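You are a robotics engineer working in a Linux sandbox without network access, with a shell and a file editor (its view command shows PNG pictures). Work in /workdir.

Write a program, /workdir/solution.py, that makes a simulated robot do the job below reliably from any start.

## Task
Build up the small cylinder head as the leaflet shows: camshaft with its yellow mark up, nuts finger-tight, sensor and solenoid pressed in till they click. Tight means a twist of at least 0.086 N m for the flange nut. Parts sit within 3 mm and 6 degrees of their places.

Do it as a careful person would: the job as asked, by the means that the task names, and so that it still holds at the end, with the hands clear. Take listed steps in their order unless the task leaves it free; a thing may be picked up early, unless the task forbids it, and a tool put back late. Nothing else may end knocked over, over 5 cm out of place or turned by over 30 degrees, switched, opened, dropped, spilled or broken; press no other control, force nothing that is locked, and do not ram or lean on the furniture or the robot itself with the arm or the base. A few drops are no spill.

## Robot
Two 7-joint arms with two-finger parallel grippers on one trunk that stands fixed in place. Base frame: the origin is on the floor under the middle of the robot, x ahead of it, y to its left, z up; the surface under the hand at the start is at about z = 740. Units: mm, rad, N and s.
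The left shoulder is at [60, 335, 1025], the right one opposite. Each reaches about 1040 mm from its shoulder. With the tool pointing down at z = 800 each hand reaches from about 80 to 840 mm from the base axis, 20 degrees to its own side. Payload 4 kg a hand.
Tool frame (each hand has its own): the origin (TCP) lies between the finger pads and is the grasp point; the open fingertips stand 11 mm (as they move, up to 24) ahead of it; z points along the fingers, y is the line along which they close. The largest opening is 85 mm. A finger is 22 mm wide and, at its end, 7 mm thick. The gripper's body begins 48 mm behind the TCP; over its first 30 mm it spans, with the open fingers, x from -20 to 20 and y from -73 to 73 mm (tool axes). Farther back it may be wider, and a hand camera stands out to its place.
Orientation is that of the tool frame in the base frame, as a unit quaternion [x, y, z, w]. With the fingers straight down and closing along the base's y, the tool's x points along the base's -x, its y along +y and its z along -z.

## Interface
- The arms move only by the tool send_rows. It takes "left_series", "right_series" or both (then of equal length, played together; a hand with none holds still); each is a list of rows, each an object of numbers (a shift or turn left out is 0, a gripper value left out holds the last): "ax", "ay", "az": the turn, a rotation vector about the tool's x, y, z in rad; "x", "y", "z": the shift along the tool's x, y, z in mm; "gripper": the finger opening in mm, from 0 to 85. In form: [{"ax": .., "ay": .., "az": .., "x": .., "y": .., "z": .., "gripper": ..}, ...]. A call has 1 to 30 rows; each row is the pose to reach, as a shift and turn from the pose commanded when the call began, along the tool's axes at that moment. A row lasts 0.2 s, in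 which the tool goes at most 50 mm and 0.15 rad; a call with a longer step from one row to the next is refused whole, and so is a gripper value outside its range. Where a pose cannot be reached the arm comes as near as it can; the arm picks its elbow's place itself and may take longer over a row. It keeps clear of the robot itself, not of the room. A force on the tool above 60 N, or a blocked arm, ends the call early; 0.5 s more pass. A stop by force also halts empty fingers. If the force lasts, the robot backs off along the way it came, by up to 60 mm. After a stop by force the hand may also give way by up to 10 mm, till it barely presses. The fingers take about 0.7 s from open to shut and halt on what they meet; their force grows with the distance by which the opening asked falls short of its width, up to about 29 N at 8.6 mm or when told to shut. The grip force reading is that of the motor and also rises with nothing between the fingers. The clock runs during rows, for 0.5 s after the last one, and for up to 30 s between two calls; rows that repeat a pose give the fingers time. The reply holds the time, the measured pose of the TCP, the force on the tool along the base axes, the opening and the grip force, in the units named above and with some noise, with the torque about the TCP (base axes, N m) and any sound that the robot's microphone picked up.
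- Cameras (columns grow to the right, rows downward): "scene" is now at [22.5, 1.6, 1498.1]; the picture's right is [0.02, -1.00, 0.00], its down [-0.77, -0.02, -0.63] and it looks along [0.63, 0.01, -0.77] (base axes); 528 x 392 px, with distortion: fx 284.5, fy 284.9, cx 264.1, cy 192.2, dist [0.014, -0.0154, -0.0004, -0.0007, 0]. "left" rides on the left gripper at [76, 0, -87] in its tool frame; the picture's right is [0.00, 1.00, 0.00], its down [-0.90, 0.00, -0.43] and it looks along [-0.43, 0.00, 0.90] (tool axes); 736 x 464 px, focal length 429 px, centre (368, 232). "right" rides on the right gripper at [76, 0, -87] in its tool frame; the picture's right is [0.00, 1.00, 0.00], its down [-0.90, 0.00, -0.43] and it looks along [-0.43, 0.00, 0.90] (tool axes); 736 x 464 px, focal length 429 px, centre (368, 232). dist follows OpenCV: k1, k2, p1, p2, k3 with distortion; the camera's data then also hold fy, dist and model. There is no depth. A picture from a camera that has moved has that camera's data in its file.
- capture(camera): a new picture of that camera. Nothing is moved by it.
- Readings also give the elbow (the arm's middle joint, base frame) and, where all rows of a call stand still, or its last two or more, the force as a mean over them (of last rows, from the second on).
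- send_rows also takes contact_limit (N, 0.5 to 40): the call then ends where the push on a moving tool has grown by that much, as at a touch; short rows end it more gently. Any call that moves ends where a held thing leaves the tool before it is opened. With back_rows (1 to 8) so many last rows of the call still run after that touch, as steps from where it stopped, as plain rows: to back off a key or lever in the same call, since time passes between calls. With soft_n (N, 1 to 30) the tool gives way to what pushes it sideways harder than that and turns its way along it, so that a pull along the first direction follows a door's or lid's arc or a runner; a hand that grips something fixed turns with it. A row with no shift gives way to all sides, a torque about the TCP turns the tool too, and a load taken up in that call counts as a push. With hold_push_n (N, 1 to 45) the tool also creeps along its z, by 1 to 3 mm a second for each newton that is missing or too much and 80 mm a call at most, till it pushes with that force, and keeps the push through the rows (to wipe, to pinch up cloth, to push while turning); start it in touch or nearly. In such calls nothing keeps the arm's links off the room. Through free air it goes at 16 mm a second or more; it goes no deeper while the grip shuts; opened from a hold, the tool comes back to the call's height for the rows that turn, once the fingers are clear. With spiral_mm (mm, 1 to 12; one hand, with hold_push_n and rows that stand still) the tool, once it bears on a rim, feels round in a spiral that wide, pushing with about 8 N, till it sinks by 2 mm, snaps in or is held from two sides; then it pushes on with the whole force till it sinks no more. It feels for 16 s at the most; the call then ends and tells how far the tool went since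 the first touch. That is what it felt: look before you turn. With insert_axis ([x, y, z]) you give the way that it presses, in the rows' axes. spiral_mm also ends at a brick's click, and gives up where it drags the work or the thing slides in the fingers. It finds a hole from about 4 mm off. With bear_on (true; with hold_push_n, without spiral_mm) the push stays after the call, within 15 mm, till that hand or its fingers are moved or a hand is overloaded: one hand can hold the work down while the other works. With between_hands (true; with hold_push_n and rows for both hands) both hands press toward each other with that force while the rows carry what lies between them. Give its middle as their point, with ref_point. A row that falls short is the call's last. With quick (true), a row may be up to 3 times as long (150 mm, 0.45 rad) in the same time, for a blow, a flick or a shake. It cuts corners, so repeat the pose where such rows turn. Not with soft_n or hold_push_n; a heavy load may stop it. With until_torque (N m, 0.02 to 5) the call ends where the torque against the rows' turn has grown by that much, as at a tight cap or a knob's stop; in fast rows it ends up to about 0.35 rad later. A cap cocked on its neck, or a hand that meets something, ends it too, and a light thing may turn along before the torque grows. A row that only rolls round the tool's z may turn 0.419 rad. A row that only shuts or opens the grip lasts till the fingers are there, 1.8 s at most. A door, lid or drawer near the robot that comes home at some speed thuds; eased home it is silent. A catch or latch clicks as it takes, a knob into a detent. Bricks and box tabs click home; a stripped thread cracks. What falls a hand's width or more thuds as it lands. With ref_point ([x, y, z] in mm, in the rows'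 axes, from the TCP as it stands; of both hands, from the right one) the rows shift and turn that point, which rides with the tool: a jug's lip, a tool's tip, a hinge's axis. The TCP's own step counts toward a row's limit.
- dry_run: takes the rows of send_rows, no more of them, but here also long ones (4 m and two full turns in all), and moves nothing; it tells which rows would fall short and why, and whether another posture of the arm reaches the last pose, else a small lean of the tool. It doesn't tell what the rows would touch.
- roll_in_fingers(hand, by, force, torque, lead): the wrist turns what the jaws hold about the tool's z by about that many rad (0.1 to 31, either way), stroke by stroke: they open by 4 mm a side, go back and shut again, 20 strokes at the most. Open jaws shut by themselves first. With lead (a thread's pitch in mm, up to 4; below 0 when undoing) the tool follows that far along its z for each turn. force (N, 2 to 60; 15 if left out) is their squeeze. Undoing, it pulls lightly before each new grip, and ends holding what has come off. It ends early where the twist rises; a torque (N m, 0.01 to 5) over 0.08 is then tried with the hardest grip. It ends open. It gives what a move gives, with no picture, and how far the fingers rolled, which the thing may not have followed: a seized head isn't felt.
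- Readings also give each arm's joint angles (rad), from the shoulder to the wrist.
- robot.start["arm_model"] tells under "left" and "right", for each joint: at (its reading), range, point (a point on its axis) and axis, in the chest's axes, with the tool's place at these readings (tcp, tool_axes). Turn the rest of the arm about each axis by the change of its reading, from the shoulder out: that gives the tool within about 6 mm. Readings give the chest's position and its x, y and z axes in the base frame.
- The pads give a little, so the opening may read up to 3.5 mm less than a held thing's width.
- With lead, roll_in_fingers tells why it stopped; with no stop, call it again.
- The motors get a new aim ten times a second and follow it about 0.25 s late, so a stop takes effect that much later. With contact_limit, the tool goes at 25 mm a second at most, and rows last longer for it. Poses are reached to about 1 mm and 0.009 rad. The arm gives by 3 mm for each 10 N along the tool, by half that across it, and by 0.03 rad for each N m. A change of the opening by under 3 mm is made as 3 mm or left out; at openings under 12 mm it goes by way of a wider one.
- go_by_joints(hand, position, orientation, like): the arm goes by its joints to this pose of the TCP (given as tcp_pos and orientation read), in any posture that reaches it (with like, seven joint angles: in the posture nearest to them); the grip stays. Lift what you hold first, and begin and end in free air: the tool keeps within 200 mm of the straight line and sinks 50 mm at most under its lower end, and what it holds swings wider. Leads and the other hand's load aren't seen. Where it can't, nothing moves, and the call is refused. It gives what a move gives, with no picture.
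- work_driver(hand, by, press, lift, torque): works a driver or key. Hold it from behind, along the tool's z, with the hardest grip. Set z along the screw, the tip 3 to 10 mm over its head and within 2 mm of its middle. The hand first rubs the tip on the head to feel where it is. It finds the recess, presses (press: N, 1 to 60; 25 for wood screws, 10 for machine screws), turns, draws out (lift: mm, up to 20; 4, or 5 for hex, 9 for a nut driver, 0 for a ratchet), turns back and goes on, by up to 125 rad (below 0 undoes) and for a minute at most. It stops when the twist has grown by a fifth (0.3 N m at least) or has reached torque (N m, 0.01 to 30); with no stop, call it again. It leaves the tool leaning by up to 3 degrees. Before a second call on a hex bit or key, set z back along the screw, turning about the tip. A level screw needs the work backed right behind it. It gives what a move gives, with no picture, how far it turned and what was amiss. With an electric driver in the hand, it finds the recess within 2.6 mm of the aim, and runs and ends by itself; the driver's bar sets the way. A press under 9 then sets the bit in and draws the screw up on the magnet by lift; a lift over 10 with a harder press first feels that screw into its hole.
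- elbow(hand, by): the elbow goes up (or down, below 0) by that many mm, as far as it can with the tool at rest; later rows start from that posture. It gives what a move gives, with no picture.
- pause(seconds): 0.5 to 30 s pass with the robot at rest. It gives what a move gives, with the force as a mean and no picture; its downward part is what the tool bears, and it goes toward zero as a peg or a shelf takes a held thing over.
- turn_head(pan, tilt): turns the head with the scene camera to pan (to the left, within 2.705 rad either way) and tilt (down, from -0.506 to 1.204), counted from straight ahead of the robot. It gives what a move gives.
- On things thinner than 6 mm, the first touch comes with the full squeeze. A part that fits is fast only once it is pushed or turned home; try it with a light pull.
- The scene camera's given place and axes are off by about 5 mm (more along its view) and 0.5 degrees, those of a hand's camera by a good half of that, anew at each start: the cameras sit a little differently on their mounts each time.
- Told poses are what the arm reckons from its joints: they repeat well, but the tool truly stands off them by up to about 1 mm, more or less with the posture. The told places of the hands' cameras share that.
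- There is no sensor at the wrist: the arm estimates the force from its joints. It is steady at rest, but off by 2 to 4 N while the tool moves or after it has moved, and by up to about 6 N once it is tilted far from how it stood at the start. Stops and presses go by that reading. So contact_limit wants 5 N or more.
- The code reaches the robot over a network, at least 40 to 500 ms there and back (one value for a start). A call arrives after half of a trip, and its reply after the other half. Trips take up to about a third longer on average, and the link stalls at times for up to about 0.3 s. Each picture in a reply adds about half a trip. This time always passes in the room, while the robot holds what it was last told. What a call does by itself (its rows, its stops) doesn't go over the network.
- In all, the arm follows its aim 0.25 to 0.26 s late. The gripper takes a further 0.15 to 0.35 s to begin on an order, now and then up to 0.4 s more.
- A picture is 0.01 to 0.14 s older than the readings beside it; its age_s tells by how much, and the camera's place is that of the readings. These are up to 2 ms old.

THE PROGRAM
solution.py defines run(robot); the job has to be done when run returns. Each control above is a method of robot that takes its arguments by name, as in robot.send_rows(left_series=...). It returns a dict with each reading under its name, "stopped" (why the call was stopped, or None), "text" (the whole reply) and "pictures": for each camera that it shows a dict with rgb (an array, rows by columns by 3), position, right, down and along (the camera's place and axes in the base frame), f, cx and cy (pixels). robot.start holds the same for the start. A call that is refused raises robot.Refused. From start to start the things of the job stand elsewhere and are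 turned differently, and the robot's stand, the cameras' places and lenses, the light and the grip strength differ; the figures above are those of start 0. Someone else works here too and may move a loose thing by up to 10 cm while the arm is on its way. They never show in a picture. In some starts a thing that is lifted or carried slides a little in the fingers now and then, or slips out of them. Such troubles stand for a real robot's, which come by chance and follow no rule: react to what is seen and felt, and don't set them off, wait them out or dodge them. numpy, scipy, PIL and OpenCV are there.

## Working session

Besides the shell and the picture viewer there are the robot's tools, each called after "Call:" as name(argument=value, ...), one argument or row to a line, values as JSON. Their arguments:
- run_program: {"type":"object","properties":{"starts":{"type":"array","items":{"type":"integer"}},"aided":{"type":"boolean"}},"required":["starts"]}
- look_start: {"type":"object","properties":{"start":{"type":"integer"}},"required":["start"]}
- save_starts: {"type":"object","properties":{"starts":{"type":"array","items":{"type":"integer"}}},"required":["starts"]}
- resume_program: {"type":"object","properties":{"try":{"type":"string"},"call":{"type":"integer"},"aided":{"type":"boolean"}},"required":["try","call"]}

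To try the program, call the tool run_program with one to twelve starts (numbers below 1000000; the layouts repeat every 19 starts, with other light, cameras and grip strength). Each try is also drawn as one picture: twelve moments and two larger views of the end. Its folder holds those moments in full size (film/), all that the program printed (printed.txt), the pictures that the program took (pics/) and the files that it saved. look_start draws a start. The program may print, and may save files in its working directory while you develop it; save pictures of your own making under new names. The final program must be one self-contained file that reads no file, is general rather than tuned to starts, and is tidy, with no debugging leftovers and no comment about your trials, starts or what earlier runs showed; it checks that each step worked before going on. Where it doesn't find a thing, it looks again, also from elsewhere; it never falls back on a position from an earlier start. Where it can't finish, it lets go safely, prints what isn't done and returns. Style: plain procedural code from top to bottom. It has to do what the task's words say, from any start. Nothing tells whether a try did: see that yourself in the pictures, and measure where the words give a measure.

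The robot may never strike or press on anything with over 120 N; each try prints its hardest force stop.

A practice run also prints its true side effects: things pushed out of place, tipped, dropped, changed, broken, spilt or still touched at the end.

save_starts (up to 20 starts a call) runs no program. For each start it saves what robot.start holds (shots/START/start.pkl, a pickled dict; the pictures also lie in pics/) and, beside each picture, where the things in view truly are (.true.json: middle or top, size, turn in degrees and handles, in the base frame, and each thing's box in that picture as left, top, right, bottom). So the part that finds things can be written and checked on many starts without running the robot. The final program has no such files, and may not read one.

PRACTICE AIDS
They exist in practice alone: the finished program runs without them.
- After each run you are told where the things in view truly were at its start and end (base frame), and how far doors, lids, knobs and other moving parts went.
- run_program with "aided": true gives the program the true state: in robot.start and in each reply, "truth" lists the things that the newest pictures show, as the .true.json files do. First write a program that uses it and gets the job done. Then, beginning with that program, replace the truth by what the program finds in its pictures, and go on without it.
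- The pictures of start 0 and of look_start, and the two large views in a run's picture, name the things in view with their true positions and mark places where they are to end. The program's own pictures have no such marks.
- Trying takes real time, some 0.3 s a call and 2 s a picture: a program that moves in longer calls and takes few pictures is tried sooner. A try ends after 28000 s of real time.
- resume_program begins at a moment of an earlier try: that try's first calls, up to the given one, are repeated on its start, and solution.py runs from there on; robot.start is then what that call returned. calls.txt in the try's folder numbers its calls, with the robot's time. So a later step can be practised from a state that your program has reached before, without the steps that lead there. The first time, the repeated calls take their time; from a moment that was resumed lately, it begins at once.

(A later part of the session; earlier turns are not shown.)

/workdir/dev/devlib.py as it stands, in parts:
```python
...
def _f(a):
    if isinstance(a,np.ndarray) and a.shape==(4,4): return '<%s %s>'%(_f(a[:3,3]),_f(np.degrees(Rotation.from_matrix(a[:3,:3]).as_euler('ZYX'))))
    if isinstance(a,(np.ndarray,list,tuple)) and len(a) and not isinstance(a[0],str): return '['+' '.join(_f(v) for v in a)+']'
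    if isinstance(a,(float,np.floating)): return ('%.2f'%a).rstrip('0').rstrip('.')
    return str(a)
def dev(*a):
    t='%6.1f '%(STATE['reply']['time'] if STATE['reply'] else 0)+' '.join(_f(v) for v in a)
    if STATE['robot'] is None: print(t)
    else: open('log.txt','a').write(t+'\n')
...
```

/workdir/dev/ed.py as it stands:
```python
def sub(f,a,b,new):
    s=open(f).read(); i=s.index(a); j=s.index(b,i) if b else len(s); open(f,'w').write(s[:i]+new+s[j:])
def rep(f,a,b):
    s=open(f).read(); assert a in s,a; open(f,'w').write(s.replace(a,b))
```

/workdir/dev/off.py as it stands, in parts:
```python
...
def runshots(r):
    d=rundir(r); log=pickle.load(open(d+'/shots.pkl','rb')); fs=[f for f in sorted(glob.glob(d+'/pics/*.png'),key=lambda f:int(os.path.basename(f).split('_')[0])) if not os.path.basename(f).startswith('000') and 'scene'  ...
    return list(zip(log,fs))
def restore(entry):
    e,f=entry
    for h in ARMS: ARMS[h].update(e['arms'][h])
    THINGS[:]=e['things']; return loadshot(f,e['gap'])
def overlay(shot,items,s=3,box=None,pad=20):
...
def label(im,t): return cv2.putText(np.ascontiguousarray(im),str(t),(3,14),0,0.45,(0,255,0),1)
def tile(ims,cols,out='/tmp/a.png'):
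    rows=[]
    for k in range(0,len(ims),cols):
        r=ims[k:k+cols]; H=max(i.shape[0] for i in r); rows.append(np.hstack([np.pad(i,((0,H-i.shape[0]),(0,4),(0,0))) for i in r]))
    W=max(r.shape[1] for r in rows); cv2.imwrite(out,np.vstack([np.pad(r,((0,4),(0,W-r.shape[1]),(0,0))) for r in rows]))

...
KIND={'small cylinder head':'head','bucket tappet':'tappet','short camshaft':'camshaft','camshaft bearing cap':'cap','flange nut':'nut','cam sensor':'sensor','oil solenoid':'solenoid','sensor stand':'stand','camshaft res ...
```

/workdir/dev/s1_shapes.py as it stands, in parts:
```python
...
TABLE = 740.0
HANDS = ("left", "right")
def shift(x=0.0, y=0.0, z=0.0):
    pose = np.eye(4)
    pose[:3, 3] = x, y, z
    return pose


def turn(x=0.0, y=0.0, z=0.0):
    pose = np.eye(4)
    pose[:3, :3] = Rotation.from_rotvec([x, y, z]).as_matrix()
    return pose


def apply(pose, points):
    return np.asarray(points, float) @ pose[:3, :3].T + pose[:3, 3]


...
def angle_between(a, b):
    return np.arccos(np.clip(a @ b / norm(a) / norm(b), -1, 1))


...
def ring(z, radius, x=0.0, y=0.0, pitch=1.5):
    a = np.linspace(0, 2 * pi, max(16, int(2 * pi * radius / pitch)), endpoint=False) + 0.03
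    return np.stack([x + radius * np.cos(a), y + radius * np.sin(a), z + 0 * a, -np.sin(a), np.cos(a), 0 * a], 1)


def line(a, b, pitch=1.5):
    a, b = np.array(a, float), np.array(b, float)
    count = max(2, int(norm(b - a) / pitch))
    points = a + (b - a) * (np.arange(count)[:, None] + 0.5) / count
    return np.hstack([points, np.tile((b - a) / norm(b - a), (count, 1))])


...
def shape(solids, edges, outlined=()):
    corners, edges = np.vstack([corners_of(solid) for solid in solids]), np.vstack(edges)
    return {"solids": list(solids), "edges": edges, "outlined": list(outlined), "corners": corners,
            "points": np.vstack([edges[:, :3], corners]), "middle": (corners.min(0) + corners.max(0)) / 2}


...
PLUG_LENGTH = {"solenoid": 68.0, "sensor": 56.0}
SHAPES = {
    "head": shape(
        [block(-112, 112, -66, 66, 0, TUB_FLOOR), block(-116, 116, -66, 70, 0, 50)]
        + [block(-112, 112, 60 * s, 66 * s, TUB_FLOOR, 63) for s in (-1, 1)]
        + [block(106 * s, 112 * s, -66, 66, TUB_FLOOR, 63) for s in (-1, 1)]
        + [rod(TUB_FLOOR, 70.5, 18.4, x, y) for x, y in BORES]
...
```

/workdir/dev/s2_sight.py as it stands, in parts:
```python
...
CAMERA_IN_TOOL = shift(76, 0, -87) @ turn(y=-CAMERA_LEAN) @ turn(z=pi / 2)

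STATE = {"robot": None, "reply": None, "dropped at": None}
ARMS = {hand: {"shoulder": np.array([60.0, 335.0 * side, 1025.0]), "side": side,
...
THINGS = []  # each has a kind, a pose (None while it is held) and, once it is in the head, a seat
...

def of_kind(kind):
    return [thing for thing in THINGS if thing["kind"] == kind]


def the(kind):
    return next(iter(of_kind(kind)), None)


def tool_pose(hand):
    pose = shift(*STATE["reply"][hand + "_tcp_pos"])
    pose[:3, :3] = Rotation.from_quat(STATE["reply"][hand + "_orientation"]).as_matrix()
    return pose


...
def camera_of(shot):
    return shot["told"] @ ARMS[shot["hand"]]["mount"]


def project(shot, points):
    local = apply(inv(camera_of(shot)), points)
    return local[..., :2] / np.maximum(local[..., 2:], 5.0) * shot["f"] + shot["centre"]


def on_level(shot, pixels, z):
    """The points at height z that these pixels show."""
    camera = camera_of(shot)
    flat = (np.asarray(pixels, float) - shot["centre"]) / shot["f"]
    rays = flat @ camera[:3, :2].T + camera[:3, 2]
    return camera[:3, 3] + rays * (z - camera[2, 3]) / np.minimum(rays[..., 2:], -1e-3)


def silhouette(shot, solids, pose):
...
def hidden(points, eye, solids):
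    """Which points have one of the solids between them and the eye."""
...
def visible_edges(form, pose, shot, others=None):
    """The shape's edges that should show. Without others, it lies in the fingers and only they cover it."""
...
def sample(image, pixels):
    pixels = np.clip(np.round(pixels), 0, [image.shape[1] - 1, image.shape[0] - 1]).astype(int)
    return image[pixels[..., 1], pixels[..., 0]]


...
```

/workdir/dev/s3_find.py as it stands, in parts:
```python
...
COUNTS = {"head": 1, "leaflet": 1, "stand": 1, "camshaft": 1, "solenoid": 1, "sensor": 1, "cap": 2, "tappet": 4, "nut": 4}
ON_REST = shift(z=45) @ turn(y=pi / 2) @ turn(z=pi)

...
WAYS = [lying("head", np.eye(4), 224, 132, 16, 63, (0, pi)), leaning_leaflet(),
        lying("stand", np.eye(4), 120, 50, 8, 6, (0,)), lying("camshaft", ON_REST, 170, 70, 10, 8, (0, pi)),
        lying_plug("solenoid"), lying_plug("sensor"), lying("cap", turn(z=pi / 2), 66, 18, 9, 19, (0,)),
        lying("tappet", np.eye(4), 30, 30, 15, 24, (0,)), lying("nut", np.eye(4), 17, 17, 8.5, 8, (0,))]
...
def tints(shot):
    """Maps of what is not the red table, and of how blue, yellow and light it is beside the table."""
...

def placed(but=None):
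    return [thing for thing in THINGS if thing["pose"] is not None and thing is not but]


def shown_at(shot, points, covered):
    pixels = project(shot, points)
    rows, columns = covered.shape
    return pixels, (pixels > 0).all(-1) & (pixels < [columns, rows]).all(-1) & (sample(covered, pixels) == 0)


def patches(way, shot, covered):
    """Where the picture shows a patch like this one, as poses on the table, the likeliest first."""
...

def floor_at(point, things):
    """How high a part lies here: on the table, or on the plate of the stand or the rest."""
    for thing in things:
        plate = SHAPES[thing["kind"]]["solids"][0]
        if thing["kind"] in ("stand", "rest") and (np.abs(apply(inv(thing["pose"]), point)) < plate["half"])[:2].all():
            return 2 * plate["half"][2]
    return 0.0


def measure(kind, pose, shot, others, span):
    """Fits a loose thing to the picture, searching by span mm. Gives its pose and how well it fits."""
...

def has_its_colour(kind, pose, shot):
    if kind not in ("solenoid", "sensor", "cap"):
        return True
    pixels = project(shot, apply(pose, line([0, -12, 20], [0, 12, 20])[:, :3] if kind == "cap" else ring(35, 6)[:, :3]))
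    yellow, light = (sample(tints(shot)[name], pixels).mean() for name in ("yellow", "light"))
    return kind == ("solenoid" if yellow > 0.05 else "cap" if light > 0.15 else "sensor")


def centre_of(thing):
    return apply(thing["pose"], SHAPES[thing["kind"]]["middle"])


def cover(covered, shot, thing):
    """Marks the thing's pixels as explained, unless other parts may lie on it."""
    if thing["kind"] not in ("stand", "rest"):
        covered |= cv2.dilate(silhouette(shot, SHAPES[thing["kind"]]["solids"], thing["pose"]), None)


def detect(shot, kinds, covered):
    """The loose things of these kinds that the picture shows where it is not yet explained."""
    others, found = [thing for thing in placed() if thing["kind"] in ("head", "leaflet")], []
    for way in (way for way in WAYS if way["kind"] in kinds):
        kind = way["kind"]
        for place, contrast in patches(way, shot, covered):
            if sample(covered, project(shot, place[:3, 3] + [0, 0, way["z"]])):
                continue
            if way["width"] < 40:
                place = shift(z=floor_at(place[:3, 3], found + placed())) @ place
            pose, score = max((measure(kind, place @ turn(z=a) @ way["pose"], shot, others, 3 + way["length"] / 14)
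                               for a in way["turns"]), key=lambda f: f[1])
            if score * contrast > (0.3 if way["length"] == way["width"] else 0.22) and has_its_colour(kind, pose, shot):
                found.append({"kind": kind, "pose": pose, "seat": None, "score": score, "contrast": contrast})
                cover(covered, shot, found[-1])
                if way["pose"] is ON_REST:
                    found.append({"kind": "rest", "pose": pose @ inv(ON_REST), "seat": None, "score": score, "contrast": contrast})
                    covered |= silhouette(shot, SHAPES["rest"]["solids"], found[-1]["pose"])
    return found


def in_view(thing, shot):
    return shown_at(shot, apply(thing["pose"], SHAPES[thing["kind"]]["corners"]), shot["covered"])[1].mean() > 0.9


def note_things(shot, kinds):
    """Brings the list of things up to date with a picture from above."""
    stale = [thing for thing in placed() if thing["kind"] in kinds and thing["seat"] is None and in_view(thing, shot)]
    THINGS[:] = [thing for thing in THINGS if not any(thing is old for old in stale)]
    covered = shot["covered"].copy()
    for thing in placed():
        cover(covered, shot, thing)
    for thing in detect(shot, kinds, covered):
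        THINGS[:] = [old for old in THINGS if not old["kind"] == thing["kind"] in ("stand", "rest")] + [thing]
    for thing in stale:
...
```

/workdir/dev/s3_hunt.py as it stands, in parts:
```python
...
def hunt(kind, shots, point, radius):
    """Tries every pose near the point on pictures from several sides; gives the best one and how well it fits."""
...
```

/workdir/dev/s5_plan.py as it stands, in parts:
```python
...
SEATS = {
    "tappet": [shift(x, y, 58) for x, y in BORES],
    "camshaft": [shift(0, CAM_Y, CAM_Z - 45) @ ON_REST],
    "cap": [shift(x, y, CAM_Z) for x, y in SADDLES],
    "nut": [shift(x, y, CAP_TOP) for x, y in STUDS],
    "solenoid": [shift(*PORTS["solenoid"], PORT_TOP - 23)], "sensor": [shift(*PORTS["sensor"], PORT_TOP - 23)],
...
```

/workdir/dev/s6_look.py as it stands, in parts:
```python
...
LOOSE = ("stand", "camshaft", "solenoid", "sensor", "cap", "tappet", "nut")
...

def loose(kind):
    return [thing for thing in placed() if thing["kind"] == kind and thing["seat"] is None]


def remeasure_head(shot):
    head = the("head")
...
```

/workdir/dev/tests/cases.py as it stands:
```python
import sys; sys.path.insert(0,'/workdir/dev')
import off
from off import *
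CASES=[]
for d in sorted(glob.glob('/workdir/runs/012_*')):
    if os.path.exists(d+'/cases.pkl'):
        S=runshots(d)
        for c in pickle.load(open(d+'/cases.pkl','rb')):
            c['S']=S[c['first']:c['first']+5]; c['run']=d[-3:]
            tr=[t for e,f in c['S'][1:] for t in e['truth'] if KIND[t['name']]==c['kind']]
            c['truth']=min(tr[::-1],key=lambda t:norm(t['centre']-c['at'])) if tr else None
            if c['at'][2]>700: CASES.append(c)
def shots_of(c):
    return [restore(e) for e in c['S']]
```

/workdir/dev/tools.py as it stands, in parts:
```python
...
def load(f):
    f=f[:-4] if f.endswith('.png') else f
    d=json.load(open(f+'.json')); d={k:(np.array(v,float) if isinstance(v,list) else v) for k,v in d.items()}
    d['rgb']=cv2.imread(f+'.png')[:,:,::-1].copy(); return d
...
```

View /tmp/a.png

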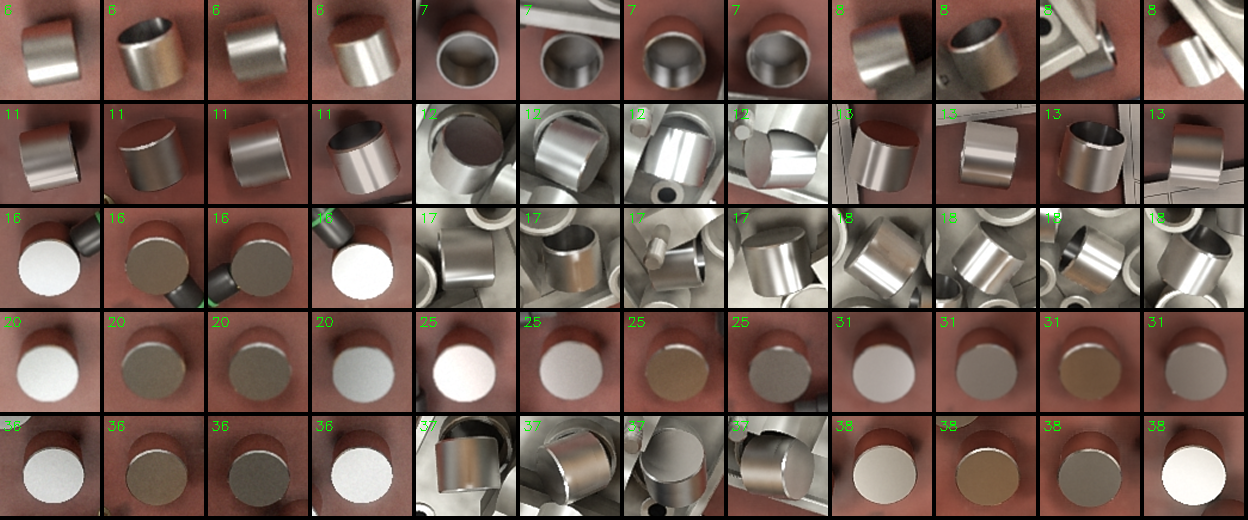

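```bash
cd /workdir/dev; cat > tests/e1.py <<'E'
import sys; sys.path.insert(0,'/workdir/dev/tests')
from cases import *
res=pickle.load(open('/tmp/hunt_all.pkl','rb'))
print(sorted(res))
for n,c in enumerate(CASES):
    if c['kind']!='tappet': continue
    ss=shots_of(c)[1:]
    L=of_kind('leaflet'); THINGS[:]=[t for t in THINGS if t['kind']!='leaflet']+[max(L,key=lambda t:t['score'])]
    if n not in res: res[n]=hunt('tappet',ss,c['aim'],21)[0]
    pose=res[n]; out=[]
    for p in (pose,pose@shift(z=24)@turn(x=pi)):
        pts=apply(p,np.vstack([ring(24,r)[:,:3] for r in (2,5,8,10)])); o=[]
        for s in ss:
            eye=camera_of(s)[:3,3]; cos=np.cos(angle_between(eye-pts[0],p[:3,2]))
            px,sh=shown_at(s,pts,s['covered'])
            for t in placed(): sh&=~hidden(apply(inv(t['pose']),pts),apply(inv(t['pose']),eye),SHAPES[t['kind']]['solids'])
            if cos>0.15 and sh.mean()>0.5:
                v=sample(tints(s)['light'],px[sh]); o.append('%.2f:%.2f'%(cos,np.std(v)))
        out.append(' '.join(o))
    print(n,c['truth']['tilt'],' | '.join(out))
pickle.dump(res,open('/tmp/hunt_all.pkl','wb'))
E
python3 tests/e1.py
```

```text
[0, 1, 2, 3, 4, 5, 6, 7, 8, 9, 10, 11, 12, 13, 14, 15, 16, 17, 18, 19, 20, 21, 22, 23, 24, 25, 26, 27, 28, 29, 30, 31, 32, 33, 34, 35, 36, 37, 38, 39, 40, 41, 42]
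6 90 0.34:0.32 | 0.39:0.11
7 180 0.91:0.33 0.91:0.33 0.89:0.28 0.88:0.31 | 
8 90 0.36:0.31 | 0.34:0.13
11 90 0.35:0.19 | 0.39:0.07
12 64 0.75:0.11 0.26:0.06 0.44:0.07 | 
13 90 0.36:0.25 | 0.38:0.05
16 0 0.89:0.03 0.90:0.01 0.89:0.01 0.88:0.01 | 
17 90 0.45:0.21 | 0.29:0.10
18 90 0.22:0.56 0.38:0.28 | 0.17:0.20 0.27:0.20
20 0 0.89:0.04 0.89:0.01 0.89:0.01 0.90:0.07 | 
25 0 0.91:0.03 0.91:0.06 0.87:0.03 0.88:0.02 | 
31 0 0.92:0.03 0.89:0.02 0.88:0.02 0.90:0.05 | 
36 0 0.90:0.03 0.90:0.02 0.89:0.02 0.89:0.01 | 
37 59 0.34:0.17 0.81:0.30 0.48:0.08 | 
38 0 0.89:0.06 0.89:0.01 0.90:0.02 0.91:0.02 | 
```

```bash
cd /workdir/dev; python3 - <<'E'
from ed import *
rep('tests/e1.py',"o.append('%.2f:%.2f'%(cos,np.std(v)))","A=np.c_[px[sh],np.ones(sh.sum())]; r=v-A@np.linalg.lstsq(A,v,rcond=None)[0]; g=norm(sample(s['slopes'],px[sh])[:,:,1],axis=1)/(sample(s['colours'],px[sh])[:,1]+12); o.append('%.2f:%.3f/%.3f'%(cos,np.median(abs(r)),np.median(g)))")
rep('tests/e1.py',"(2,5,8,10)","(3,6,9)")
E
python3 tests/e1.py
```

```text
[0, 1, 2, 3, 4, 5, 6, 7, 8, 9, 10, 11, 12, 13, 14, 15, 16, 17, 18, 19, 20, 21, 22, 23, 24, 25, 26, 27, 28, 29, 30, 31, 32, 33, 34, 35, 36, 37, 38, 39, 40, 41, 42]
6 90 0.34:0.126/0.062 | 0.39:0.034/0.025
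7 180 0.91:0.166/0.053 0.91:0.129/0.049 0.88:0.173/0.052 0.88:0.185/0.056 | 
8 90 0.36:0.170/0.049 | 0.34:0.049/0.032
11 90 0.35:0.139/0.048 | 0.39:0.019/0.014
12 64 0.75:0.026/0.015 0.26:0.027/0.013 0.44:0.023/0.012 | 
13 90 0.36:0.133/0.057 | 0.38:0.023/0.013
16 0 0.89:0.004/0.004 0.90:0.005/0.002 0.89:0.005/0.003 0.88:0.002/0.001 | 
17 90 0.45:0.094/0.044 | 0.29:0.024/0.035
18 90 0.22:0.413/0.165 0.37:0.118/0.058 | 0.17:0.114/0.055 0.27:0.051/0.033
20 0 0.89:0.005/0.004 0.89:0.009/0.004 0.90:0.008/0.004 0.90:0.005/0.007 | 
25 0 0.91:0.010/0.004 0.91:0.005/0.006 0.87:0.008/0.004 0.88:0.007/0.004 | 
31 0 0.92:0.006/0.003 0.89:0.003/0.002 0.88:0.006/0.003 0.90:0.002/0.005 | 
36 0 0.91:0.005/0.004 0.90:0.011/0.005 0.89:0.010/0.005 0.89:0.005/0.002 | 
37 59 0.34:0.091/0.043 0.81:0.068/0.027 0.48:0.025/0.012 | 
38 0 0.89:0.003/0.006 0.89:0.004/0.003 0.90:0.004/0.002 0.91:0.008/0.002 | 
```

```bash
cd /workdir/runs; cat 010_*/log.txt 011_*/log.txt | grep -E "proud nut|first turn|   pull|rolled [0-9]|TIGHT" | grep -v reply | awk '/proud nut/{p=$NF} /first turn/{t=$4; dz=$7} /pull/{f=$5; z=$6} /rolled/{r=$3} /TIGHT/{printf "touch %s turn %s dz %s pullF %s z %s total %s %s\n",p,t,dz,f,z,r,$2}' | sort -k4 -n | column -c 200
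```

```text
bash: column: command not found
cat: '011_*/log.txt': No such file or directory
```

```bash
cd /workdir/runs; cat 010_*/log.txt | grep -E "proud nut|first turn|   pull|rolled [0-9]|TIGHT" | grep -v reply | awk '/proud nut/{p=$NF} /first turn/{t=$4; dz=$7} /pull/{f=$5; z=$6} /rolled/{r=$3} /TIGHT/{printf "%s t%s dz%s F%s z%s T%s %s\n",p,t,dz,f,z,r,$2}' | sort -t t -k2 -n | paste - - 
```

```text
8.04 t0.91 dz-0.2] F-7.4] z7.84 T37.84 TIGHT	7.32 t1.1 dz-0.3] F-4.2] z7.02 T37.59 TIGHT
7.38 t1.12 dz-0.2] F-7.2] z7.28 T37.6 TIGHT	8.05 t1.13 dz-0.3] F-7.1] z7.85 T37.89 TIGHT
7.91 t1.16 dz-0.3] F-7] z7.61 T37.92 TIGHT	8.14 t1.31 dz-0.2] F-6.2] z7.94 T37.97 TIGHT
7.2 t1.41 dz-0.1] F-7.1] z7.11 T37.88 TIGHT	9.17 t1.57 dz-1.3] F-4.3] z7.87 T37.78 TIGHT
8.21 t1.73 dz-0.1] F-4.7] z8.11 T37.49 TIGHT	7.95 t1.89 dz-0.3] F-6.2] z7.67 T37.83 TIGHT
8.33 t1.91 dz-0.6] F-4.4] z7.73 T37.49 TIGHT	8.4 t2.1 dz-0.5] F-6] z7.9 T37.69 TIGHT
8.23 t2.24 dz-0.6] F-6] z7.63 T37.83 TIGHT	8.03 t2.41 dz-0.8] F-5.6] z7.21 T37.54 TIGHT
7.97 t2.46 dz-0.5] F-7.1] z7.47 T37.73 TIGHT	8.77 t2.64 dz-1.9] F-4.6] z6.94 T2.64 NOT
9.64 t2.64 dz-1] F-8.4] z8.65 T37.42 TIGHT	8.21 t2.7 dz-0.8] F-6.2] z7.42 T37.83 TIGHT
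10.07 t2.76 dz-0.4] F-3.4] z9.68 T37.53 TIGHT	7.95 t2.82 dz-0.4] F-6.3] z7.54 T37.45 TIGHT
8.02 t2.89 dz-0.8] F-7.3] z7.22 T37.85 TIGHT	1.74 t3 dz-0.2] F-6.6] z2.44 T3 NOT
10.13 t3 dz-0.5] F-5.8] z9.63 T37.92 TIGHT	10.17 t3 dz-0.5] F-4.5] z9.67 T37.57 TIGHT
10.27 t3 dz-0.6] F-5.5] z9.66 T37.73 TIGHT	7.38 t3 dz-0.2] F-6.2] z7.28 T37.56 TIGHT
7.75 t3 dz-0.7] F-6.6] z7.15 T37.92 TIGHT	7.76 t3 dz-0.5] F-6.6] z7.26 T37.96 TIGHT
7.87 t3 dz-0.7] F-2.6] z7.18 T37.84 TIGHT	7.91 t3 dz-0.5] F-3.9] z7.41 T37.8 TIGHT
8 t3 dz-0.7] F-4.6] z7.3 T37.91 TIGHT	8.15 t3 dz-0.8] F-4.7] z7.36 T37.8 TIGHT
8.41 t3 dz-0.6] F-4.1] z7.81 T37.91 TIGHT	8.43 t3 dz-0.9] F-3.4] z7.52 T37.82 TIGHT
8.56 t3 dz-0.8] F-5.4] z7.77 T37.98 TIGHT	8.56 t3 dz-0.9] F-6] z7.76 T37.91 TIGHT
8.61 t3 dz-0.8] F-3.5] z7.81 T37.84 TIGHT	8.73 t3 dz-0.6] F-6.1] z8.12 T37.82 TIGHT
8.74 t3 dz-0.5] F-5.5] z8.24 T37.82 TIGHT	8.88 t3 dz-0.7] F-5.4] z8.28 T37.56 TIGHT
```

```bash
cd /workdir/runs; for d in 010_*; do grep -E "proud (sensor|solenoid)|pushed|CLICK|inspect (sensor|solenoid)|snap" $d/log.txt | awk '/proud s/{printf "%s %s ",$(NF-1),$NF} /pushed/{printf "P%s:%s ",$3,$6} /CLICK/{printf "%s %s ",$2,$NF} /snap/{printf "snap "} /inspect/{printf "(i %s %s) ",$6,$NF} END{print ""}'; done; grep -h "mark" 010_*/log.txt | awk '{printf "%s ",$3}'; echo; tail -12 010_start100/log.txt | cut -c1-250; grep -A12 -m1 "PLAN sensor" 010_start108/log.txt | cut -c1-200;  tail -8 010_start108/log.txt | cut -c1-200
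```

```text
solenoid 0.89 (i 1.11] 0.59) snap P20:-1.2] CLICK -0.66 (i 1.48] 0.63) sensor 0.79 (i 1.02] 0.5) snap P20:-1.2] CLICK -0.74 (i 0.16] 0.65) 
P10:-10.8] solenoid 1.4 (i 1.25] 0.68) snap P20:-1.1] CLICK -0.35 (i 1.15] 0.69) sensor 2.5 (i 1.68] 0.59) snap P20:-1.1] CLICK 0.15 (i 0.92] 0.71) 
P10:-1.4] 
sensor 1.57 (i 1.12] 0.49) snap P20:-0.9] CLICK -0.13 (i 0.47] 0.74) solenoid 1.51 (i 1.09] 0.6) snap P20:-1.1] CLICK 0.02 (i 0.38] 0.63) 
sensor 1.45 (i 1.25] 0.57) snap P20:-1.2] CLICK -0.78 (i 0.16] 0.68) solenoid 1 (i 1] 0.51) snap P20:-0.9] CLICK -0.72 (i -1.13] 0.52) 
solenoid 1.46 (i 1.26] 0.65) snap P20:-1.2] CLICK -0.34 (i 1.01] 0.67) sensor 19.8 P10:-18.4] sensor 1.4 (i 1.21] 0.45) snap P20:-1.3] CLICK -0.11 (i -0.88] 0.51) 
P10:-29.1] P10:-1.8] sensor 0.73 (i 1.11] 0.57) snap P20:-1.4] CLICK -0.81 (i 0.44] 0.6) solenoid 1.03 (i 1.3] 0.71) snap P20:-1] CLICK -0.63 (i 0] 0) 


sensor 14.41 P10:-13] sensor 1.41 (i 1.1] 0.59) snap P20:-1.3] CLICK -0.9 (i 0.14] 0.66) solenoid 0.92 (i 0.85] 0.57) P20:-0.2] snap P35:-1] CLICK -1.3 (i 0.31] 0.6) 
P10:-11.3] solenoid 1.3 (i 1.3] 0.62) snap P20:-1.3] CLICK -0.39 (i 0.63] 0.56) 
2.4 -5.13 -2.39 -0.33 0.35 0.35 1.03 -3.07 -0.33 1.03 5.14 
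 435.0    held <[-0.05 0.05 0.08] [0.15 -0.28 0.13]> 0.68 <[-0.34 0.08 0.38] [0.2 -1.28 0.13]> 0.66
 435.0    head <[-0.06 -0.11 -0.04] [-0.01 0 -0.01]> 0.79
 438.3    settled <[-0.36 0.56 0.17] [-0.04 -0.32 -0.12]>
 444.1    felt <[0.44 -0.16 -2.13] [-0.04 0.2 0.21]> p=[536.1 88.8 861.4] F=[-0.2 1 6.1] T=[-0.07 0.27 0.23] gap=66.5 gf=34.1 j7=1.182
 444.1    proud cap 0.13
 444.1       shot 55 left
 447.6       shot 56 left
 447.6    head <[-0.1 -0.01 -0.09] [-0 -0 0.02]> 0.77
 447.6    inspect cap [0.28 -0.1 -0.6] <[-0.01 0.29 -0.6] [0.15 0.98 -0.03]> 0.73
 447.6 STUCK no way to take a cap
 457.0       shot 57 left
 457.0    things nut[406 183]0.74 nut[423 -4]0.75 nut[562 -84]0.79
1482.5 PLAN sensor 1.7 left seat
1491.5    reply left None | left hand out of reach, approached as far as the arm can: row 4 (row 4: the arm would meet the other arm; short by 19.0 mm and 0.0 rad) p=[340.8 -223 850.8] F=[-3 0.3 2] T=
1502.7       shot 92 left
1502.7    things sen[420 -208]0.64
1502.7 PLAN sensor 1.7 left seat
1512.2    reply left None | left hand out of reach, approached as far as the arm can: row 4 (row 4: the arm would meet the other arm; short by 26.0 mm and 0.0 rad) p=[341.5 -223.5 857.3] F=[-3 0.6 -0.
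1522.0       shot 93 left
1522.0    things sen[420 -208]0.64
1522.0 PLAN sensor 1.7 left seat
1531.0    reply left None | left hand out of reach, approached as far as the arm can: row 4 (row 4: the arm would meet the other arm; short by 22.0 mm and 0.0 rad) p=[341.8 -223.6 853.4] F=[-3.8 0.4 0
1540.6       shot 94 left
1540.6    things sen[420 -208]0.65
1540.6 PLAN sensor 1.7 left seat
1682.7    reply left None | left hand out of reach, approached as far as the arm can: row 4 (row 4: the arm would meet the other arm; short by 24.0 mm and 0.0 rad) p=[341.9 -223.7 856.1] F=[-1.4 2.8 1
1692.2       shot 102 left
1692.2    things sen[420 -208]0.66
1692.2 PLAN sensor 1.7 left seat
1701.7    reply left None | left hand out of reach, approached as far as the arm can: row 4 (row 4: the arm would meet the other arm; short by 22.0 mm and 0.0 rad) p=[341.6 -223.6 852.9] F=[-1.8 0.5 2
1701.7 STUCK too many tries
1710.9       shot 103 left
1710.9    things sen[420 -208]0.60 cap[732 136]0.29
```

```bash
cd /workdir/dev; cat > /tmp/q.py <<'E'
import sys; sys.path.insert(0,'/workdir/dev')
from off import *
import re
for d in sorted(glob.glob('/workdir/runs/010_*')):
    L=pickle.load(open(d+'/shots.pkl','rb'))
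    tr=[(t['tilt'],int(t['centre'][2])) for e in L for t in (e.get('truth') or []) if t['name']=='short camshaft']
    u=[x for k,x in enumerate(tr) if k==0 or x!=tr[k-1]]
    print(d[-3:],u,re.findall('mark (.*)',open(d+'/log.txt').read()))
L=pickle.load(open('/workdir/runs/010_start100/shots.pkl','rb'))
for t in L[-2]['things']:
    if t['seat'] is None: dev(t['kind'],t['pose'],t.get('score'))
T={}
for e in L:
    for t in e['truth']:
        if 'cap' in t['name']: T[tuple(t['centre'])]=t['yaw']
print(T)
E
python3 /tmp/q.py
```

```text
100 [(0, 785), (0, 830), (0, 884), (0, 864), (0, 839), (1, 839), (0, 839), (1, 839)] ['2.4']
101 [(0, 785), (0, 830), (5, 882), (4, 864), (4, 839), (5, 839), (7, 839), (8, 838), (7, 838), (8, 838)] ['-5.13']
102 [(0, 785), (0, 829), (3, 882), (2, 864), (2, 839), (3, 839), (4, 839)] ['-2.39']
103 [(0, 785), (0, 830), (0, 884), (0, 863), (0, 839), (1, 839)] ['-0.33']
104 [(0, 785), (0, 830), (0, 884), (0, 864), (0, 839), (1, 839), (2, 839)] ['0.35']
105 [(0, 785), (0, 829), (0, 884), (0, 864), (0, 839), (1, 839), (2, 839)] ['0.35']
106 [(0, 785), (0, 830), (0, 884), (0, 864), (0, 839), (1, 839), (0, 839), (1, 839), (2, 839), (4, 839), (5, 839), (6, 839)] ['1.03']
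107 [(0, 785), (0, 830), (0, 884), (0, 864), (0, 839), (1, 839), (2, 839), (1, 839), (2, 839), (3, 839)] ['-3.07']
108 [(0, 785), (0, 830), (1, 883), (0, 862), (1, 839), (2, 839), (4, 839), (6, 839), (7, 839)] ['-0.33']
109 [(0, 785)] []
110 [(0, 785), (0, 830), (0, 884), (0, 865), (0, 839), (1, 839), (2, 839), (3, 839), (4, 839), (5, 839)] ['1.03']
111 [(0, 785), (0, 830), (4, 881), (3, 864), (3, 839), (5, 839), (4, 839), (5, 839), (7, 839), (7, 838), (8, 838)] ['5.14']
   0.0 head <[542.38 146.53 739.6] [-110.42 0.09 -0.01]> 0.75
   0.0 leaflet <[676.76 39.85 740.27] [-90.59 0.05 -0.02]> 0.79
   0.0 sensor <[344.12 177.4 754.08] [52.86 86.35 -179.89]> 0.29
   0.0 cap <[347.19 178.08 740.14] [130.49 0 0.01]> 0.64
   0.0 stand <[529.84 -167.72 739.74] [85.71 0.02 0.02]> 0.56
   0.0 sensor <[413.32 -160.64 753.69] [-49.71 87.27 179.93]> 0.68
   0.0 nut <[422.9 -4.11 740.04] [-4.18 -0 -0]> 0.88
   0.0 nut <[562.24 -83.84 740.02] [-18.64 0 0]> 0.83
   0.0 solenoid <[353.41 -234.62 752.63] [-32.07 89.09 179.97]> 0.47
   0.0 nut <[390.46 -303.51 740.01] [23.67 -0 0]> 0.64
   0.0 rest <[575.69 401.14 739.75] [-89.39 -0.02 0]> 0.35
   0.0 nut <[406.01 183.73 740.03] [-16.89 0 0]> 0.75
{(347.0, 177.0, 750.0): 131.0, (384.0, 413.0, 750.0): 129.0, (430.0, 478.0, 750.0): 129.0, (430.0, 479.0, 795.0): 129.0, (537.0, 91.0, 902.0): 69.0, (536.0, 90.0, 881.0): 70.0, (536.0, 89.0, 849.0): 70.0}
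```

```bash
cd /workdir/dev; cat > /tmp/q.py <<'E'
import sys; sys.path.insert(0,'/workdir/dev')
from off import *
import re
for d in sorted(glob.glob('/workdir/runs/010_*')):
    if d[-3:] not in ('101','106','108','110','111','104'): continue
    L=pickle.load(open(d+'/shots.pkl','rb'))
    tr=[(e['time'],'%d'%t['tilt']) for e in L for t in (e.get('truth') or []) if t['name']=='short camshaft' and 836<t['centre'][2]<841]
    ev=[(float(l.split()[0]),l.split()[2][:3] if 'proud' in l else l.split()[1][:2]) for l in open(d+'/log.txt') if ' proud' in l or 'TIGHT' in l or 'CLICK' in l]
    print(d[-3:],' '.join(x for t,x in sorted(tr+ev) if t>tr[0][0]-1))
E
python3 /tmp/q.py; ls /workdir/runs/010_start108; tail -5 /workdir/runs/010_start108/printed.txt
```

```text
101 4 cam 5 5 5 5 5 5 5 5 cap 5 5 5 5 5 5 5 5 cap 5 5 5 5 5 5 5 5 5 5 nut TI 7 7 7 7 7 7 7 nut TI 8 8 8 8 8 8 8 nut TI 8 8 8 8 8 8 8 nut NO 7 7 7 7 7 7 7 sol 7 7 CL 8 8 8 8 8 8 8 8 8 8 sen 8 8 CL 8 8
104 0 cam 0 0 0 0 0 0 0 0 cap 0 0 0 0 0 0 0 cap 0 0 0 0 0 0 0 nut TI 0 0 0 0 0 0 0 0 0 0 nut TI 1 1 1 1 1 1 1 nut TI 1 1 1 1 1 1 1 nut TI 2 2 2 2 2 2 2 2 2 2 sen 2 2 CL 2 2 2 2 2 2 2 2 2 2 sol 2 2 CL 2 2
106 0 cam 1 1 1 1 1 1 1 1 cap 1 1 1 1 1 1 0 cap 1 1 1 1 1 1 1 1 1 1 nut TI 1 1 1 1 1 1 1 1 1 1 nut TI 2 2 2 2 2 2 2 nut TI 4 4 4 4 4 4 4 nut TI 5 5 5 5 5 5 5 sol 5 5 CL 5 5 5 5 5 5 sen 5 pro 6 6 CL 6 6
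108 1 cam 1 1 1 1 1 1 1 1 cap 1 1 1 1 1 1 1 cap 1 1 1 1 1 1 1 1 1 nut TI 1 1 1 1 1 1 1 nut TI 2 2 2 2 2 2 2 nut TI 4 4 4 4 4 4 6 nut TI 7 7 7 7 7 7 7 7 7 7 7 7 7 7
110 0 cam 1 1 1 1 1 1 1 1 cap 1 1 1 1 1 1 1 cap 1 1 1 1 1 1 1 nut TI 1 1 1 1 1 1 1 nut TI 2 2 2 2 2 2 2 nut TI 3 3 3 3 3 3 3 nut TI 4 4 4 4 4 4 sen 5 pro 5 5 CL 5 5 5 5 5 5 5 5 5 5 sol 5 5 CL 5 5
111 3 cam 5 5 5 5 5 5 5 5 5 5 5 cap 5 5 5 5 5 5 5 cap 5 5 5 5 5 5 4 nut TI 5 5 5 5 5 5 5 5 5 5 5 5 5 nut TI 7 7 7 7 7 7 7 nut TI 7 7 7 7 7 7 7 nut TI 8 8 8 8 8 8 8 8 8 8 sol 8 8 CL 8 8 8 8 8 8 8 8 8 8 8 8 8 8 8 8 8 8 8 8 8 8 8 8 8 8 8
calls.txt
film.png
log.txt
printed.txt
shots.pkl
solution.py
Not done: too many tries
```

```bash
cd /workdir/dev; cp -r /workdir/dev /workdir/dev_backup_ctx4; python3 - <<'E'
from ed import *
sub('s2_sight.py','STATE = {','def of_kind','''STATE = {"robot": None, "reply": None, "snaps": 0}
ARMS = {hand: {"shoulder": np.array([60.0, 335.0 * side, 1025.0]), "side": side, "camera": CAMERA_IN_TOOL,
               "mount": np.eye(4), "held": None, "in_hand": None, "width": None} for hand, side in zip(HANDS, (1, -1))}
THINGS = []  # each has a kind, a pose (None while it is held) and, once it is in the head, a seat
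MISSING = []  # the kind and the last known place of each part that has to be found anew
FAILED = []  # the hand and the tool's pose of each try that came to nothing
TABLE_GRID = np.stack(np.meshgrid(np.arange(150.0, 1050, 10), np.arange(-700.0, 700, 10), TABLE), -1)[:, :, 0]
BARE = np.zeros(TABLE_GRID.shape[:2], bool)  # where the table was last seen bare


def new_thing(kind, pose, score, fallen=False):
    return {"kind": kind, "pose": pose, "score": score, "fallen": fallen, "seat": None, "clicked": False}


def forget(things):
    THINGS[:] = [thing for thing in THINGS if not any(thing is old for old in things)]


''')
sub('s3_find.py','def has_its_colour','def centre_of','''def streaks(pose, shots):
    """How uneven a tappet's top end looks: the closed end is an even mirror (under 1), the open one is not."""
    face = {**SHAPES["tappet"], "edges": np.vstack([ring(24, radius) for radius in (3, 6, 9)]), "outlined": []}
    for shot in sorted(shots, key=lambda shot: angle_between(camera_of(shot)[:3, 3] - pose[:3, 3], pose[:3, 2])):
        points = apply(pose, visible_edges(face, pose, shot, of_kind("head"))[:, :3])
        if len(points) > len(face["edges"]) / 2:
            slopes, colours = (sample(shot[name], project(shot, points)) for name in ("slopes", "colours"))
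            return np.median(norm(slopes[..., 1], axis=1) / (colours[:, 1] + 12)) / 0.038
    return 1.0


def yellowness(points, shot):
    return sample(tints(shot)["yellow"], project(shot, points)).mean()


def looks_like(kind, pose, shot):
    """Tells apart what the edges don't: the two plugs, and the ends of a tappet."""
    if kind in PLUG_LENGTH or kind == "cap":
        points = apply(pose, line([0, -12, 20], [0, 12, 20])[:, :3] if kind == "cap" else ring(35, 6)[:, :3])
        dark = sample(tints(shot)["light"], project(shot, points)).mean() < 0.15
        return (yellowness(points, shot) > 0.05) == (kind == "solenoid") and (dark or kind != "sensor")
    return kind != "tappet" or streaks(pose, [shot]) <= 1


''')
sub('s3_find.py','def cover(',None,'''def cover(covered, shot, thing):
    """Marks the thing's pixels as explained, but for plates on which other parts may lie."""
    solids = SHAPES[thing["kind"]]["solids"][thing["kind"] in ("stand", "rest"):]
    covered |= cv2.dilate(silhouette(shot, solids, thing["pose"]), None)


def guesses(way, shot, covered):
    """The things that may lie in this way where the picture is not yet explained."""
    kind, found = way["kind"], []
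    for place, contrast in patches(way, shot, covered):
        if not sample(covered, project(shot, place[:3, 3] + [0, 0, way["z"]])):
            place = shift(z=floor_at(place[:3, 3]) * (way["width"] < 40)) @ place
            pose, score = max((measure(kind, place @ turn(z=a) @ way["pose"], shot, of_kind("head") + of_kind("leaflet"),
                                       3 + way["length"] / 14) for a in way["turns"]), key=lambda f: f[1])
            if score * contrast > (0.3 if way["length"] == way["width"] else 0.22) and looks_like(kind, pose, shot):
                found.append(new_thing(kind, pose, score * contrast))
    return found


def detect(shot, kinds, covered):
    """Notes the things of these kinds that the picture shows: large ones first, and of like size the clearest."""
    for group in BY_SIZE:
        found = [thing for way in WAYS if way["kind"] in set(group) & set(kinds) for thing in guesses(way, shot, covered)]
        room = dict(COUNTS)
        for thing in sorted(found, key=lambda thing: -thing["score"]):
            if room[thing["kind"]] and not sample(covered, project(shot, centre_of(thing))):
                room[thing["kind"]] -= 1
                forget(of_kind({"stand": "stand", "camshaft": "rest"}.get(thing["kind"])))
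                THINGS.append(thing)
                cover(covered, shot, thing)
                if thing["kind"] == "camshaft":
                    THINGS.append(new_thing("rest", thing["pose"] @ inv(ON_REST), thing["score"]))
                    covered |= silhouette(shot, SHAPES["rest"]["solids"], THINGS[-1]["pose"])


def in_view(thing, shot):
    return shown_at(shot, apply(thing["pose"], SHAPES[thing["kind"]]["corners"]), shot["covered"])[1].mean() > 0.9


def note_things(shot, kinds):
    """Brings the list of things up to date with a picture from above."""
    stale = [thing for kind in kinds for thing in loose(kind) if not thing["fallen"] and in_view(thing, shot)]
    forget(stale)
    covered = shot["covered"].copy()
    for thing in placed():
        cover(covered, shot, thing)
    detect(shot, kinds, covered)
    for thing in stale:
        kind, pose = thing["kind"], thing["pose"]
        if not sample(covered, project(shot, centre_of(thing))) and len(of_kind(kind)) < COUNTS[kind]:
            if measure(kind, pose, shot, placed(), 3)[1] > 0.45:
                THINGS.append(thing)
    pixels, shown = shown_at(shot, TABLE_GRID, shot["covered"])
    BARE[shown] = sample(tints(shot)["bare"], pixels[shown]) > 0
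    dev("   things", *["%s%s%.2f" % (t["kind"][:3], _f(np.round(centre_of(t)[:2])), t["score"]) for t in placed() if t["seat"] is None and t["kind"] in kinds and in_view(t, shot)])  # dev


def strays(shot, kind):
    """Places on the table where something of about this part's size shows that no known thing explains."""
    covered = shot["covered"].copy()
    for thing in placed():
        covered |= silhouette(shot, SHAPES[thing["kind"]]["solids"][thing["kind"] == "stand":], thing["pose"])
    odd = (tints(shot)["thing"] > 0.5) & (cv2.erode(np.uint8(shot["table"] > covered), np.ones((7, 7), np.uint8)) > 0)
    length, places = np.ptp(SHAPES[kind]["corners"], axis=0).max(), []
    odd = cv2.morphologyEx(cv2.morphologyEx(np.uint8(odd), cv2.MORPH_CLOSE, None), cv2.MORPH_OPEN, None)
    for blob in cv2.findContours(odd, cv2.RETR_EXTERNAL, cv2.CHAIN_APPROX_SIMPLE)[0]:
        middle, size, _ = cv2.minAreaRect(np.float32(on_level(shot, blob[:, 0], TABLE + 12)[:, :2]))
        if 0.3 * length < max(size) < 1.5 * length + 10 and min(size) > 4:
            places.append((abs(max(size) - length), np.array([*middle, TABLE + 12])))
    return [place for _, place in sorted(places, key=lambda p: p[0])]
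''')
rep('s3_find.py','''def floor_at(point, things):''','def floor_at(point):')
rep('s3_find.py','''    for thing in things:
        plate = SHAPES[thing["kind"]]["solids"][0]
        if thing["kind"] in ("stand", "rest") and (np''','''    for thing in of_kind("stand") + of_kind("rest"):
        plate = SHAPES[thing["kind"]]["solids"][0]
        if (np''')
rep('s3_find.py','ON_REST = ','BY_SIZE = (("head",), ("leaflet",), ("stand",), ("camshaft",), ("solenoid", "sensor", "cap"), ("tappet",), ("nut",))\nON_REST = ')
rep('s3_find.py','''def placed(but=None):
    return [thing for thing in THINGS if thing["pose"] is not None and thing is not but]


''','')
rep('s6_look.py','''def loose(kind):
    return [thing for thing in placed() if thing["kind"] == kind and thing["seat"] is None]


''','')
rep('s2_sight.py','def tool_pose(','''def placed(but=None):
    return [thing for thing in THINGS if thing["pose"] is not None and thing is not but]


def loose(kind):
    return [thing for thing in placed() if thing["kind"] == kind and thing["seat"] is None]


def tool_pose(''')
rep('off.py',"THINGS[:]=e['things'];","THINGS[:]=[{'fallen':False,'clicked':False,'score':0.5,**t} for t in e['things']];")
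E
cat > tests/d1.py <<'E'
# detector replay on the look-down shots of runs
import sys; sys.path.insert(0,'/workdir/dev')
import off
from off import *
off.dev=lambda *a:None
import collections
good=collections.defaultdict(list); bad=[]; miss=[]; st=[]; sk=[]
for d in sorted(glob.glob('/workdir/runs/'+sys.argv[1]))[int(sys.argv[2])::2]:
    S=runshots(d)
    for k,(e,f) in enumerate(S):
        s=restore((e,f)); c=camera_of(s)
        if c[2,2]>-0.99 or k<4 or k in (6,7,8) or not the('head'): continue
        L=of_kind('leaflet'); THINGS[:]=[t for t in placed() if t['kind'] in('head','rest') or t['seat'] is not None]+[max(L,key=lambda t:t['score'])]
        kinds=[x for x in LOOSE if sum(t['kind']==x for t in THINGS)<COUNTS[x]]
        note_things(s,kinds); T=e['truth']; used=set(); tag=d[-3:]+':%d'%k
        for t in THINGS:
            if t['seat'] is not None or t['kind'] not in kinds: continue
            m=[i for i,x in enumerate(T) if KIND[x['name']]==t['kind'] and norm(np.array(x['centre'][:2])-centre_of(t)[:2])<6]
            if m:
                used.add(m[0])
                if t['kind'] in('nut','tappet','cap') and T[m[0]]['tilt']>10: bad.append((tag,t['kind'],'tilt',T[m[0]]['tilt'],round(t['score'],2)))
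                else: good[t['kind']].append(t['score'])
                if t['kind']=='tappet': sk.append(streaks(t['pose'],[s]))
            else: bad.append((tag,t['kind'],round(t['score'],2),'inview' if in_view(t,s) else '',[KIND[x['name']] for x in T if norm(np.array(x['centre'][:2])-centre_of(t)[:2])<max(x['size'])/2]))
        SP={x:strays(s,x) for x in SEATS}
        for i,x in enumerate(T):
            kd=KIND[x['name']]
            if kd in kinds and i not in used and 700<x['centre'][2]<790 and shown_at(s,np.array(x['centre'])+ring(0,max(x['size'])/2+3)[:,:3],s['covered'])[1].all():
                miss.append((tag,kd,x['tilt'],round(min([norm(p[:2]-x['centre'][:2]) for p in SP.get(kd,[])]+[99]))))
        for p in SP['nut']+SP['tappet']:
            if all(norm(np.array(x['centre'][:2])-p[:2])>max(x['size'])/2 for x in T): st.append((tag,p[:2].round().tolist()))
for k,v in good.items(): print(k,len(v),np.percentile(v,[0,10,50]).round(2))
print('streaks',np.percentile(sk,[50,90,99,100]).round(2)); print('bad',*bad); print('miss',*miss); print('false strays',len(st),*st[:25])
E
(python3 tests/d1.py '012_*' 0 > /tmp/d0.txt 2>&1 &  python3 tests/d1.py '012_*' 1 > /tmp/d1.txt 2>&1; wait); cat /tmp/d0.txt /tmp/d1.txt | sed "s/np.float[0-9]*//g; s/'//g"
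```

```text
cap 19 [0.56 0.66 0.76]
camshaft 5 [0.52 0.53 0.55]
nut 62 [0.41 0.51 0.71]
stand 21 [0.35 0.46 0.59]
tappet 71 [0.36 0.41 0.61]
sensor 16 [0.43 0.46 0.55]
solenoid 21 [0.25 0.38 0.43]
streaks [0.11 0.16 1.   1.  ]
bad (200:5, nut, (0.39), inview, [solenoid]) (200:55, nut, (0.34), , [solenoid, stand]) (200:62, nut, tilt, 101, (0.31)) (202:13, nut, tilt, 101, (0.44)) (202:20, nut, (0.36), , [cap]) (202:27, nut, tilt, 101, (0.31)) (202:34, nut, tilt, 101, (0.34)) (204:5, nut, (0.3), , [camshaft, rest]) (204:52, nut, tilt, 101, (0.39)) (204:59, nut, tilt, 90, (0.42)) (204:59, nut, tilt, 101, (0.39)) (204:66, nut, tilt, 101, (0.44)) (204:66, nut, tilt, 90, (0.39)) (206:4, solenoid, (0.3), , [camshaft, rest]) (206:13, nut, tilt, 90, (0.43)) (206:20, stand, (0.62), inview, []) (206:20, sensor, (0.54), inview, []) (206:20, solenoid, (0.46), inview, []) (206:20, tappet, (0.67), inview, []) (206:20, tappet, (0.67), , []) (206:20, tappet, (0.61), inview, []) (206:20, nut, (0.35), inview, []) (206:20, nut, (0.3), inview, []) (206:23, sensor, (0.58), inview, []) (206:23, solenoid, (0.5), inview, []) (206:23, tappet, (0.68), inview, []) (206:23, tappet, (0.64), inview, []) (206:23, tappet, (0.35), inview, []) (206:23, nut, (0.32), inview, []) (206:32, stand, (0.61), inview, []) (206:32, cap, (0.61), inview, []) (206:32, solenoid, (0.53), inview, []) (206:32, tappet, (0.43), inview, []) (206:32, nut, (0.72), inview, []) (206:32, nut, (0.43), inview, []) (206:32, nut, (0.34), inview, []) (206:35, cap, (0.76), inview, []) (206:35, sensor, (0.56), inview, []) (206:35, solenoid, (0.46), inview, []) (206:35, nut, (0.8), inview, []) (208:4, camshaft, (0.41), , [camshaft, rest])
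miss (200:69, nut, 101, 2) (202:20, tappet, 90, 2) (202:27, tappet, 90, 3) (202:34, tappet, 90, 1) (202:34, tappet, 90, 2) (202:41, tappet, 90, 3) (202:41, tappet, 90, 6) (204:9, sensor, 95, 9) (204:13, tappet, 0, 75)
false strays 22 (202:34, [547.0, 367.0]) (202:34, [547.0, 367.0]) (202:41, [623.0, 227.0]) (202:41, [623.0, 227.0]) (204:4, [814.0, 534.0]) (204:4, [814.0, 534.0]) (206:13, [688.0, -409.0]) (206:13, [688.0, -409.0]) (206:32, [535.0, -208.0]) (206:32, [535.0, -208.0]) (206:35, [660.0, 335.0]) (206:35, [472.0, -206.0]) (206:35, [485.0, 118.0]) (206:35, [485.0, 118.0]) (206:35, [472.0, -206.0]) (206:35, [660.0, 335.0]) (208:10, [607.0, -104.0]) (208:10, [607.0, -104.0]) (208:21, [822.0, -220.0]) (208:21, [822.0, -220.0]) (208:28, [828.0, -221.0]) (208:28, [828.0, -221.0])
cap 28 [0.55 0.59 0.66]
camshaft 9 [0.48 0.48 0.53]
tappet 67 [0.32 0.39 0.6 ]
stand 17 [0.42 0.5  0.63]
nut 67 [0.34 0.44 0.65]
solenoid 23 [0.24 0.36 0.42]
sensor 17 [0.32 0.39 0.43]
streaks [0.1  0.17 1.   1.  ]
bad (201:15, cap, tilt, 90, (0.34)) (201:35, cap, (0.25), inview, [cap]) (201:35, tappet, tilt, 180, (0.56)) (201:42, cap, tilt, 90, (0.41)) (201:49, sensor, (0.22), inview, [tappet]) (201:49, nut, (0.31), , [cap]) (203:9, camshaft, (0.23), inview, [leaflet]) (203:9, cap, (0.26), inview, []) (203:13, cap, (0.23), , []) (203:13, nut, tilt, 90, (0.51)) (203:20, nut, tilt, 90, (0.41)) (203:27, nut, tilt, 90, (0.44)) (203:34, camshaft, (0.3), , [camshaft, rest]) (203:34, nut, tilt, 90, (0.46)) (203:41, stand, (0.46), inview, [solenoid]) (203:41, nut, tilt, 90, (0.37)) (207:4, tappet, (0.32), , [camshaft, cap]) (207:9, nut, (0.38), inview, [solenoid]) (207:39, nut, (0.47), inview, []) (209:30, nut, (0.31), inview, [solenoid]) (209:52, nut, tilt, 90, (0.43)) (209:59, nut, tilt, 90, (0.42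)) (209:66, nut, tilt, 90, (0.4)) (209:66, nut, tilt, 101, (0.39))
miss (201:22, tappet, 90, 2) (201:35, tappet, 90, 6) (201:35, cap, 90, 27) (201:42, tappet, 180, 16) (201:42, tappet, 90, 3) (201:42, tappet, 90, 3) (201:49, tappet, 180, 14) (201:49, tappet, 90, 5) (201:49, tappet, 90, 11) (203:20, stand, 0, 99) (207:13, tappet, 0, 1)
false strays 15 (201:15, [466.0, 443.0]) (201:15, [466.0, 443.0]) (201:42, [492.0, 144.0]) (201:42, [492.0, 144.0]) (203:4, [493.0, 347.0]) (203:4, [493.0, 347.0]) (203:20, [613.0, -240.0]) (203:20, [613.0, -240.0]) (203:27, [734.0, 148.0]) (203:27, [734.0, 148.0]) (203:34, [733.0, 147.0]) (203:34, [733.0, 147.0]) (209:13, [648.0, -179.0]) (209:13, [648.0, -179.0]) (209:45, [651.0, -177.0])
```

```bash
cd /workdir/dev; cat > /tmp/q.py <<'E'
import sys; sys.path.insert(0,'/workdir/dev')
from off import *
ims=[]
for r,k in (('203',41),('203',20),('203',9),('204',13)):
    s=restore(runshots('/workdir/runs/012_start'+r)[k]); tints(s)
    m=np.uint8(np.stack([s['blue'],s['thing'],s['bare']*0.5],2)*255)
    ims+=[label(cv2.resize(s['rgb'][:,:,::-1],None,fx=.42,fy=.42,interpolation=cv2.INTER_AREA),r+':%d'%k),cv2.resize(m,None,fx=.42,fy=.42,interpolation=cv2.INTER_AREA)]
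tile(ims,4)
E
python3 /tmp/q.py
```

```text
(no output)
```

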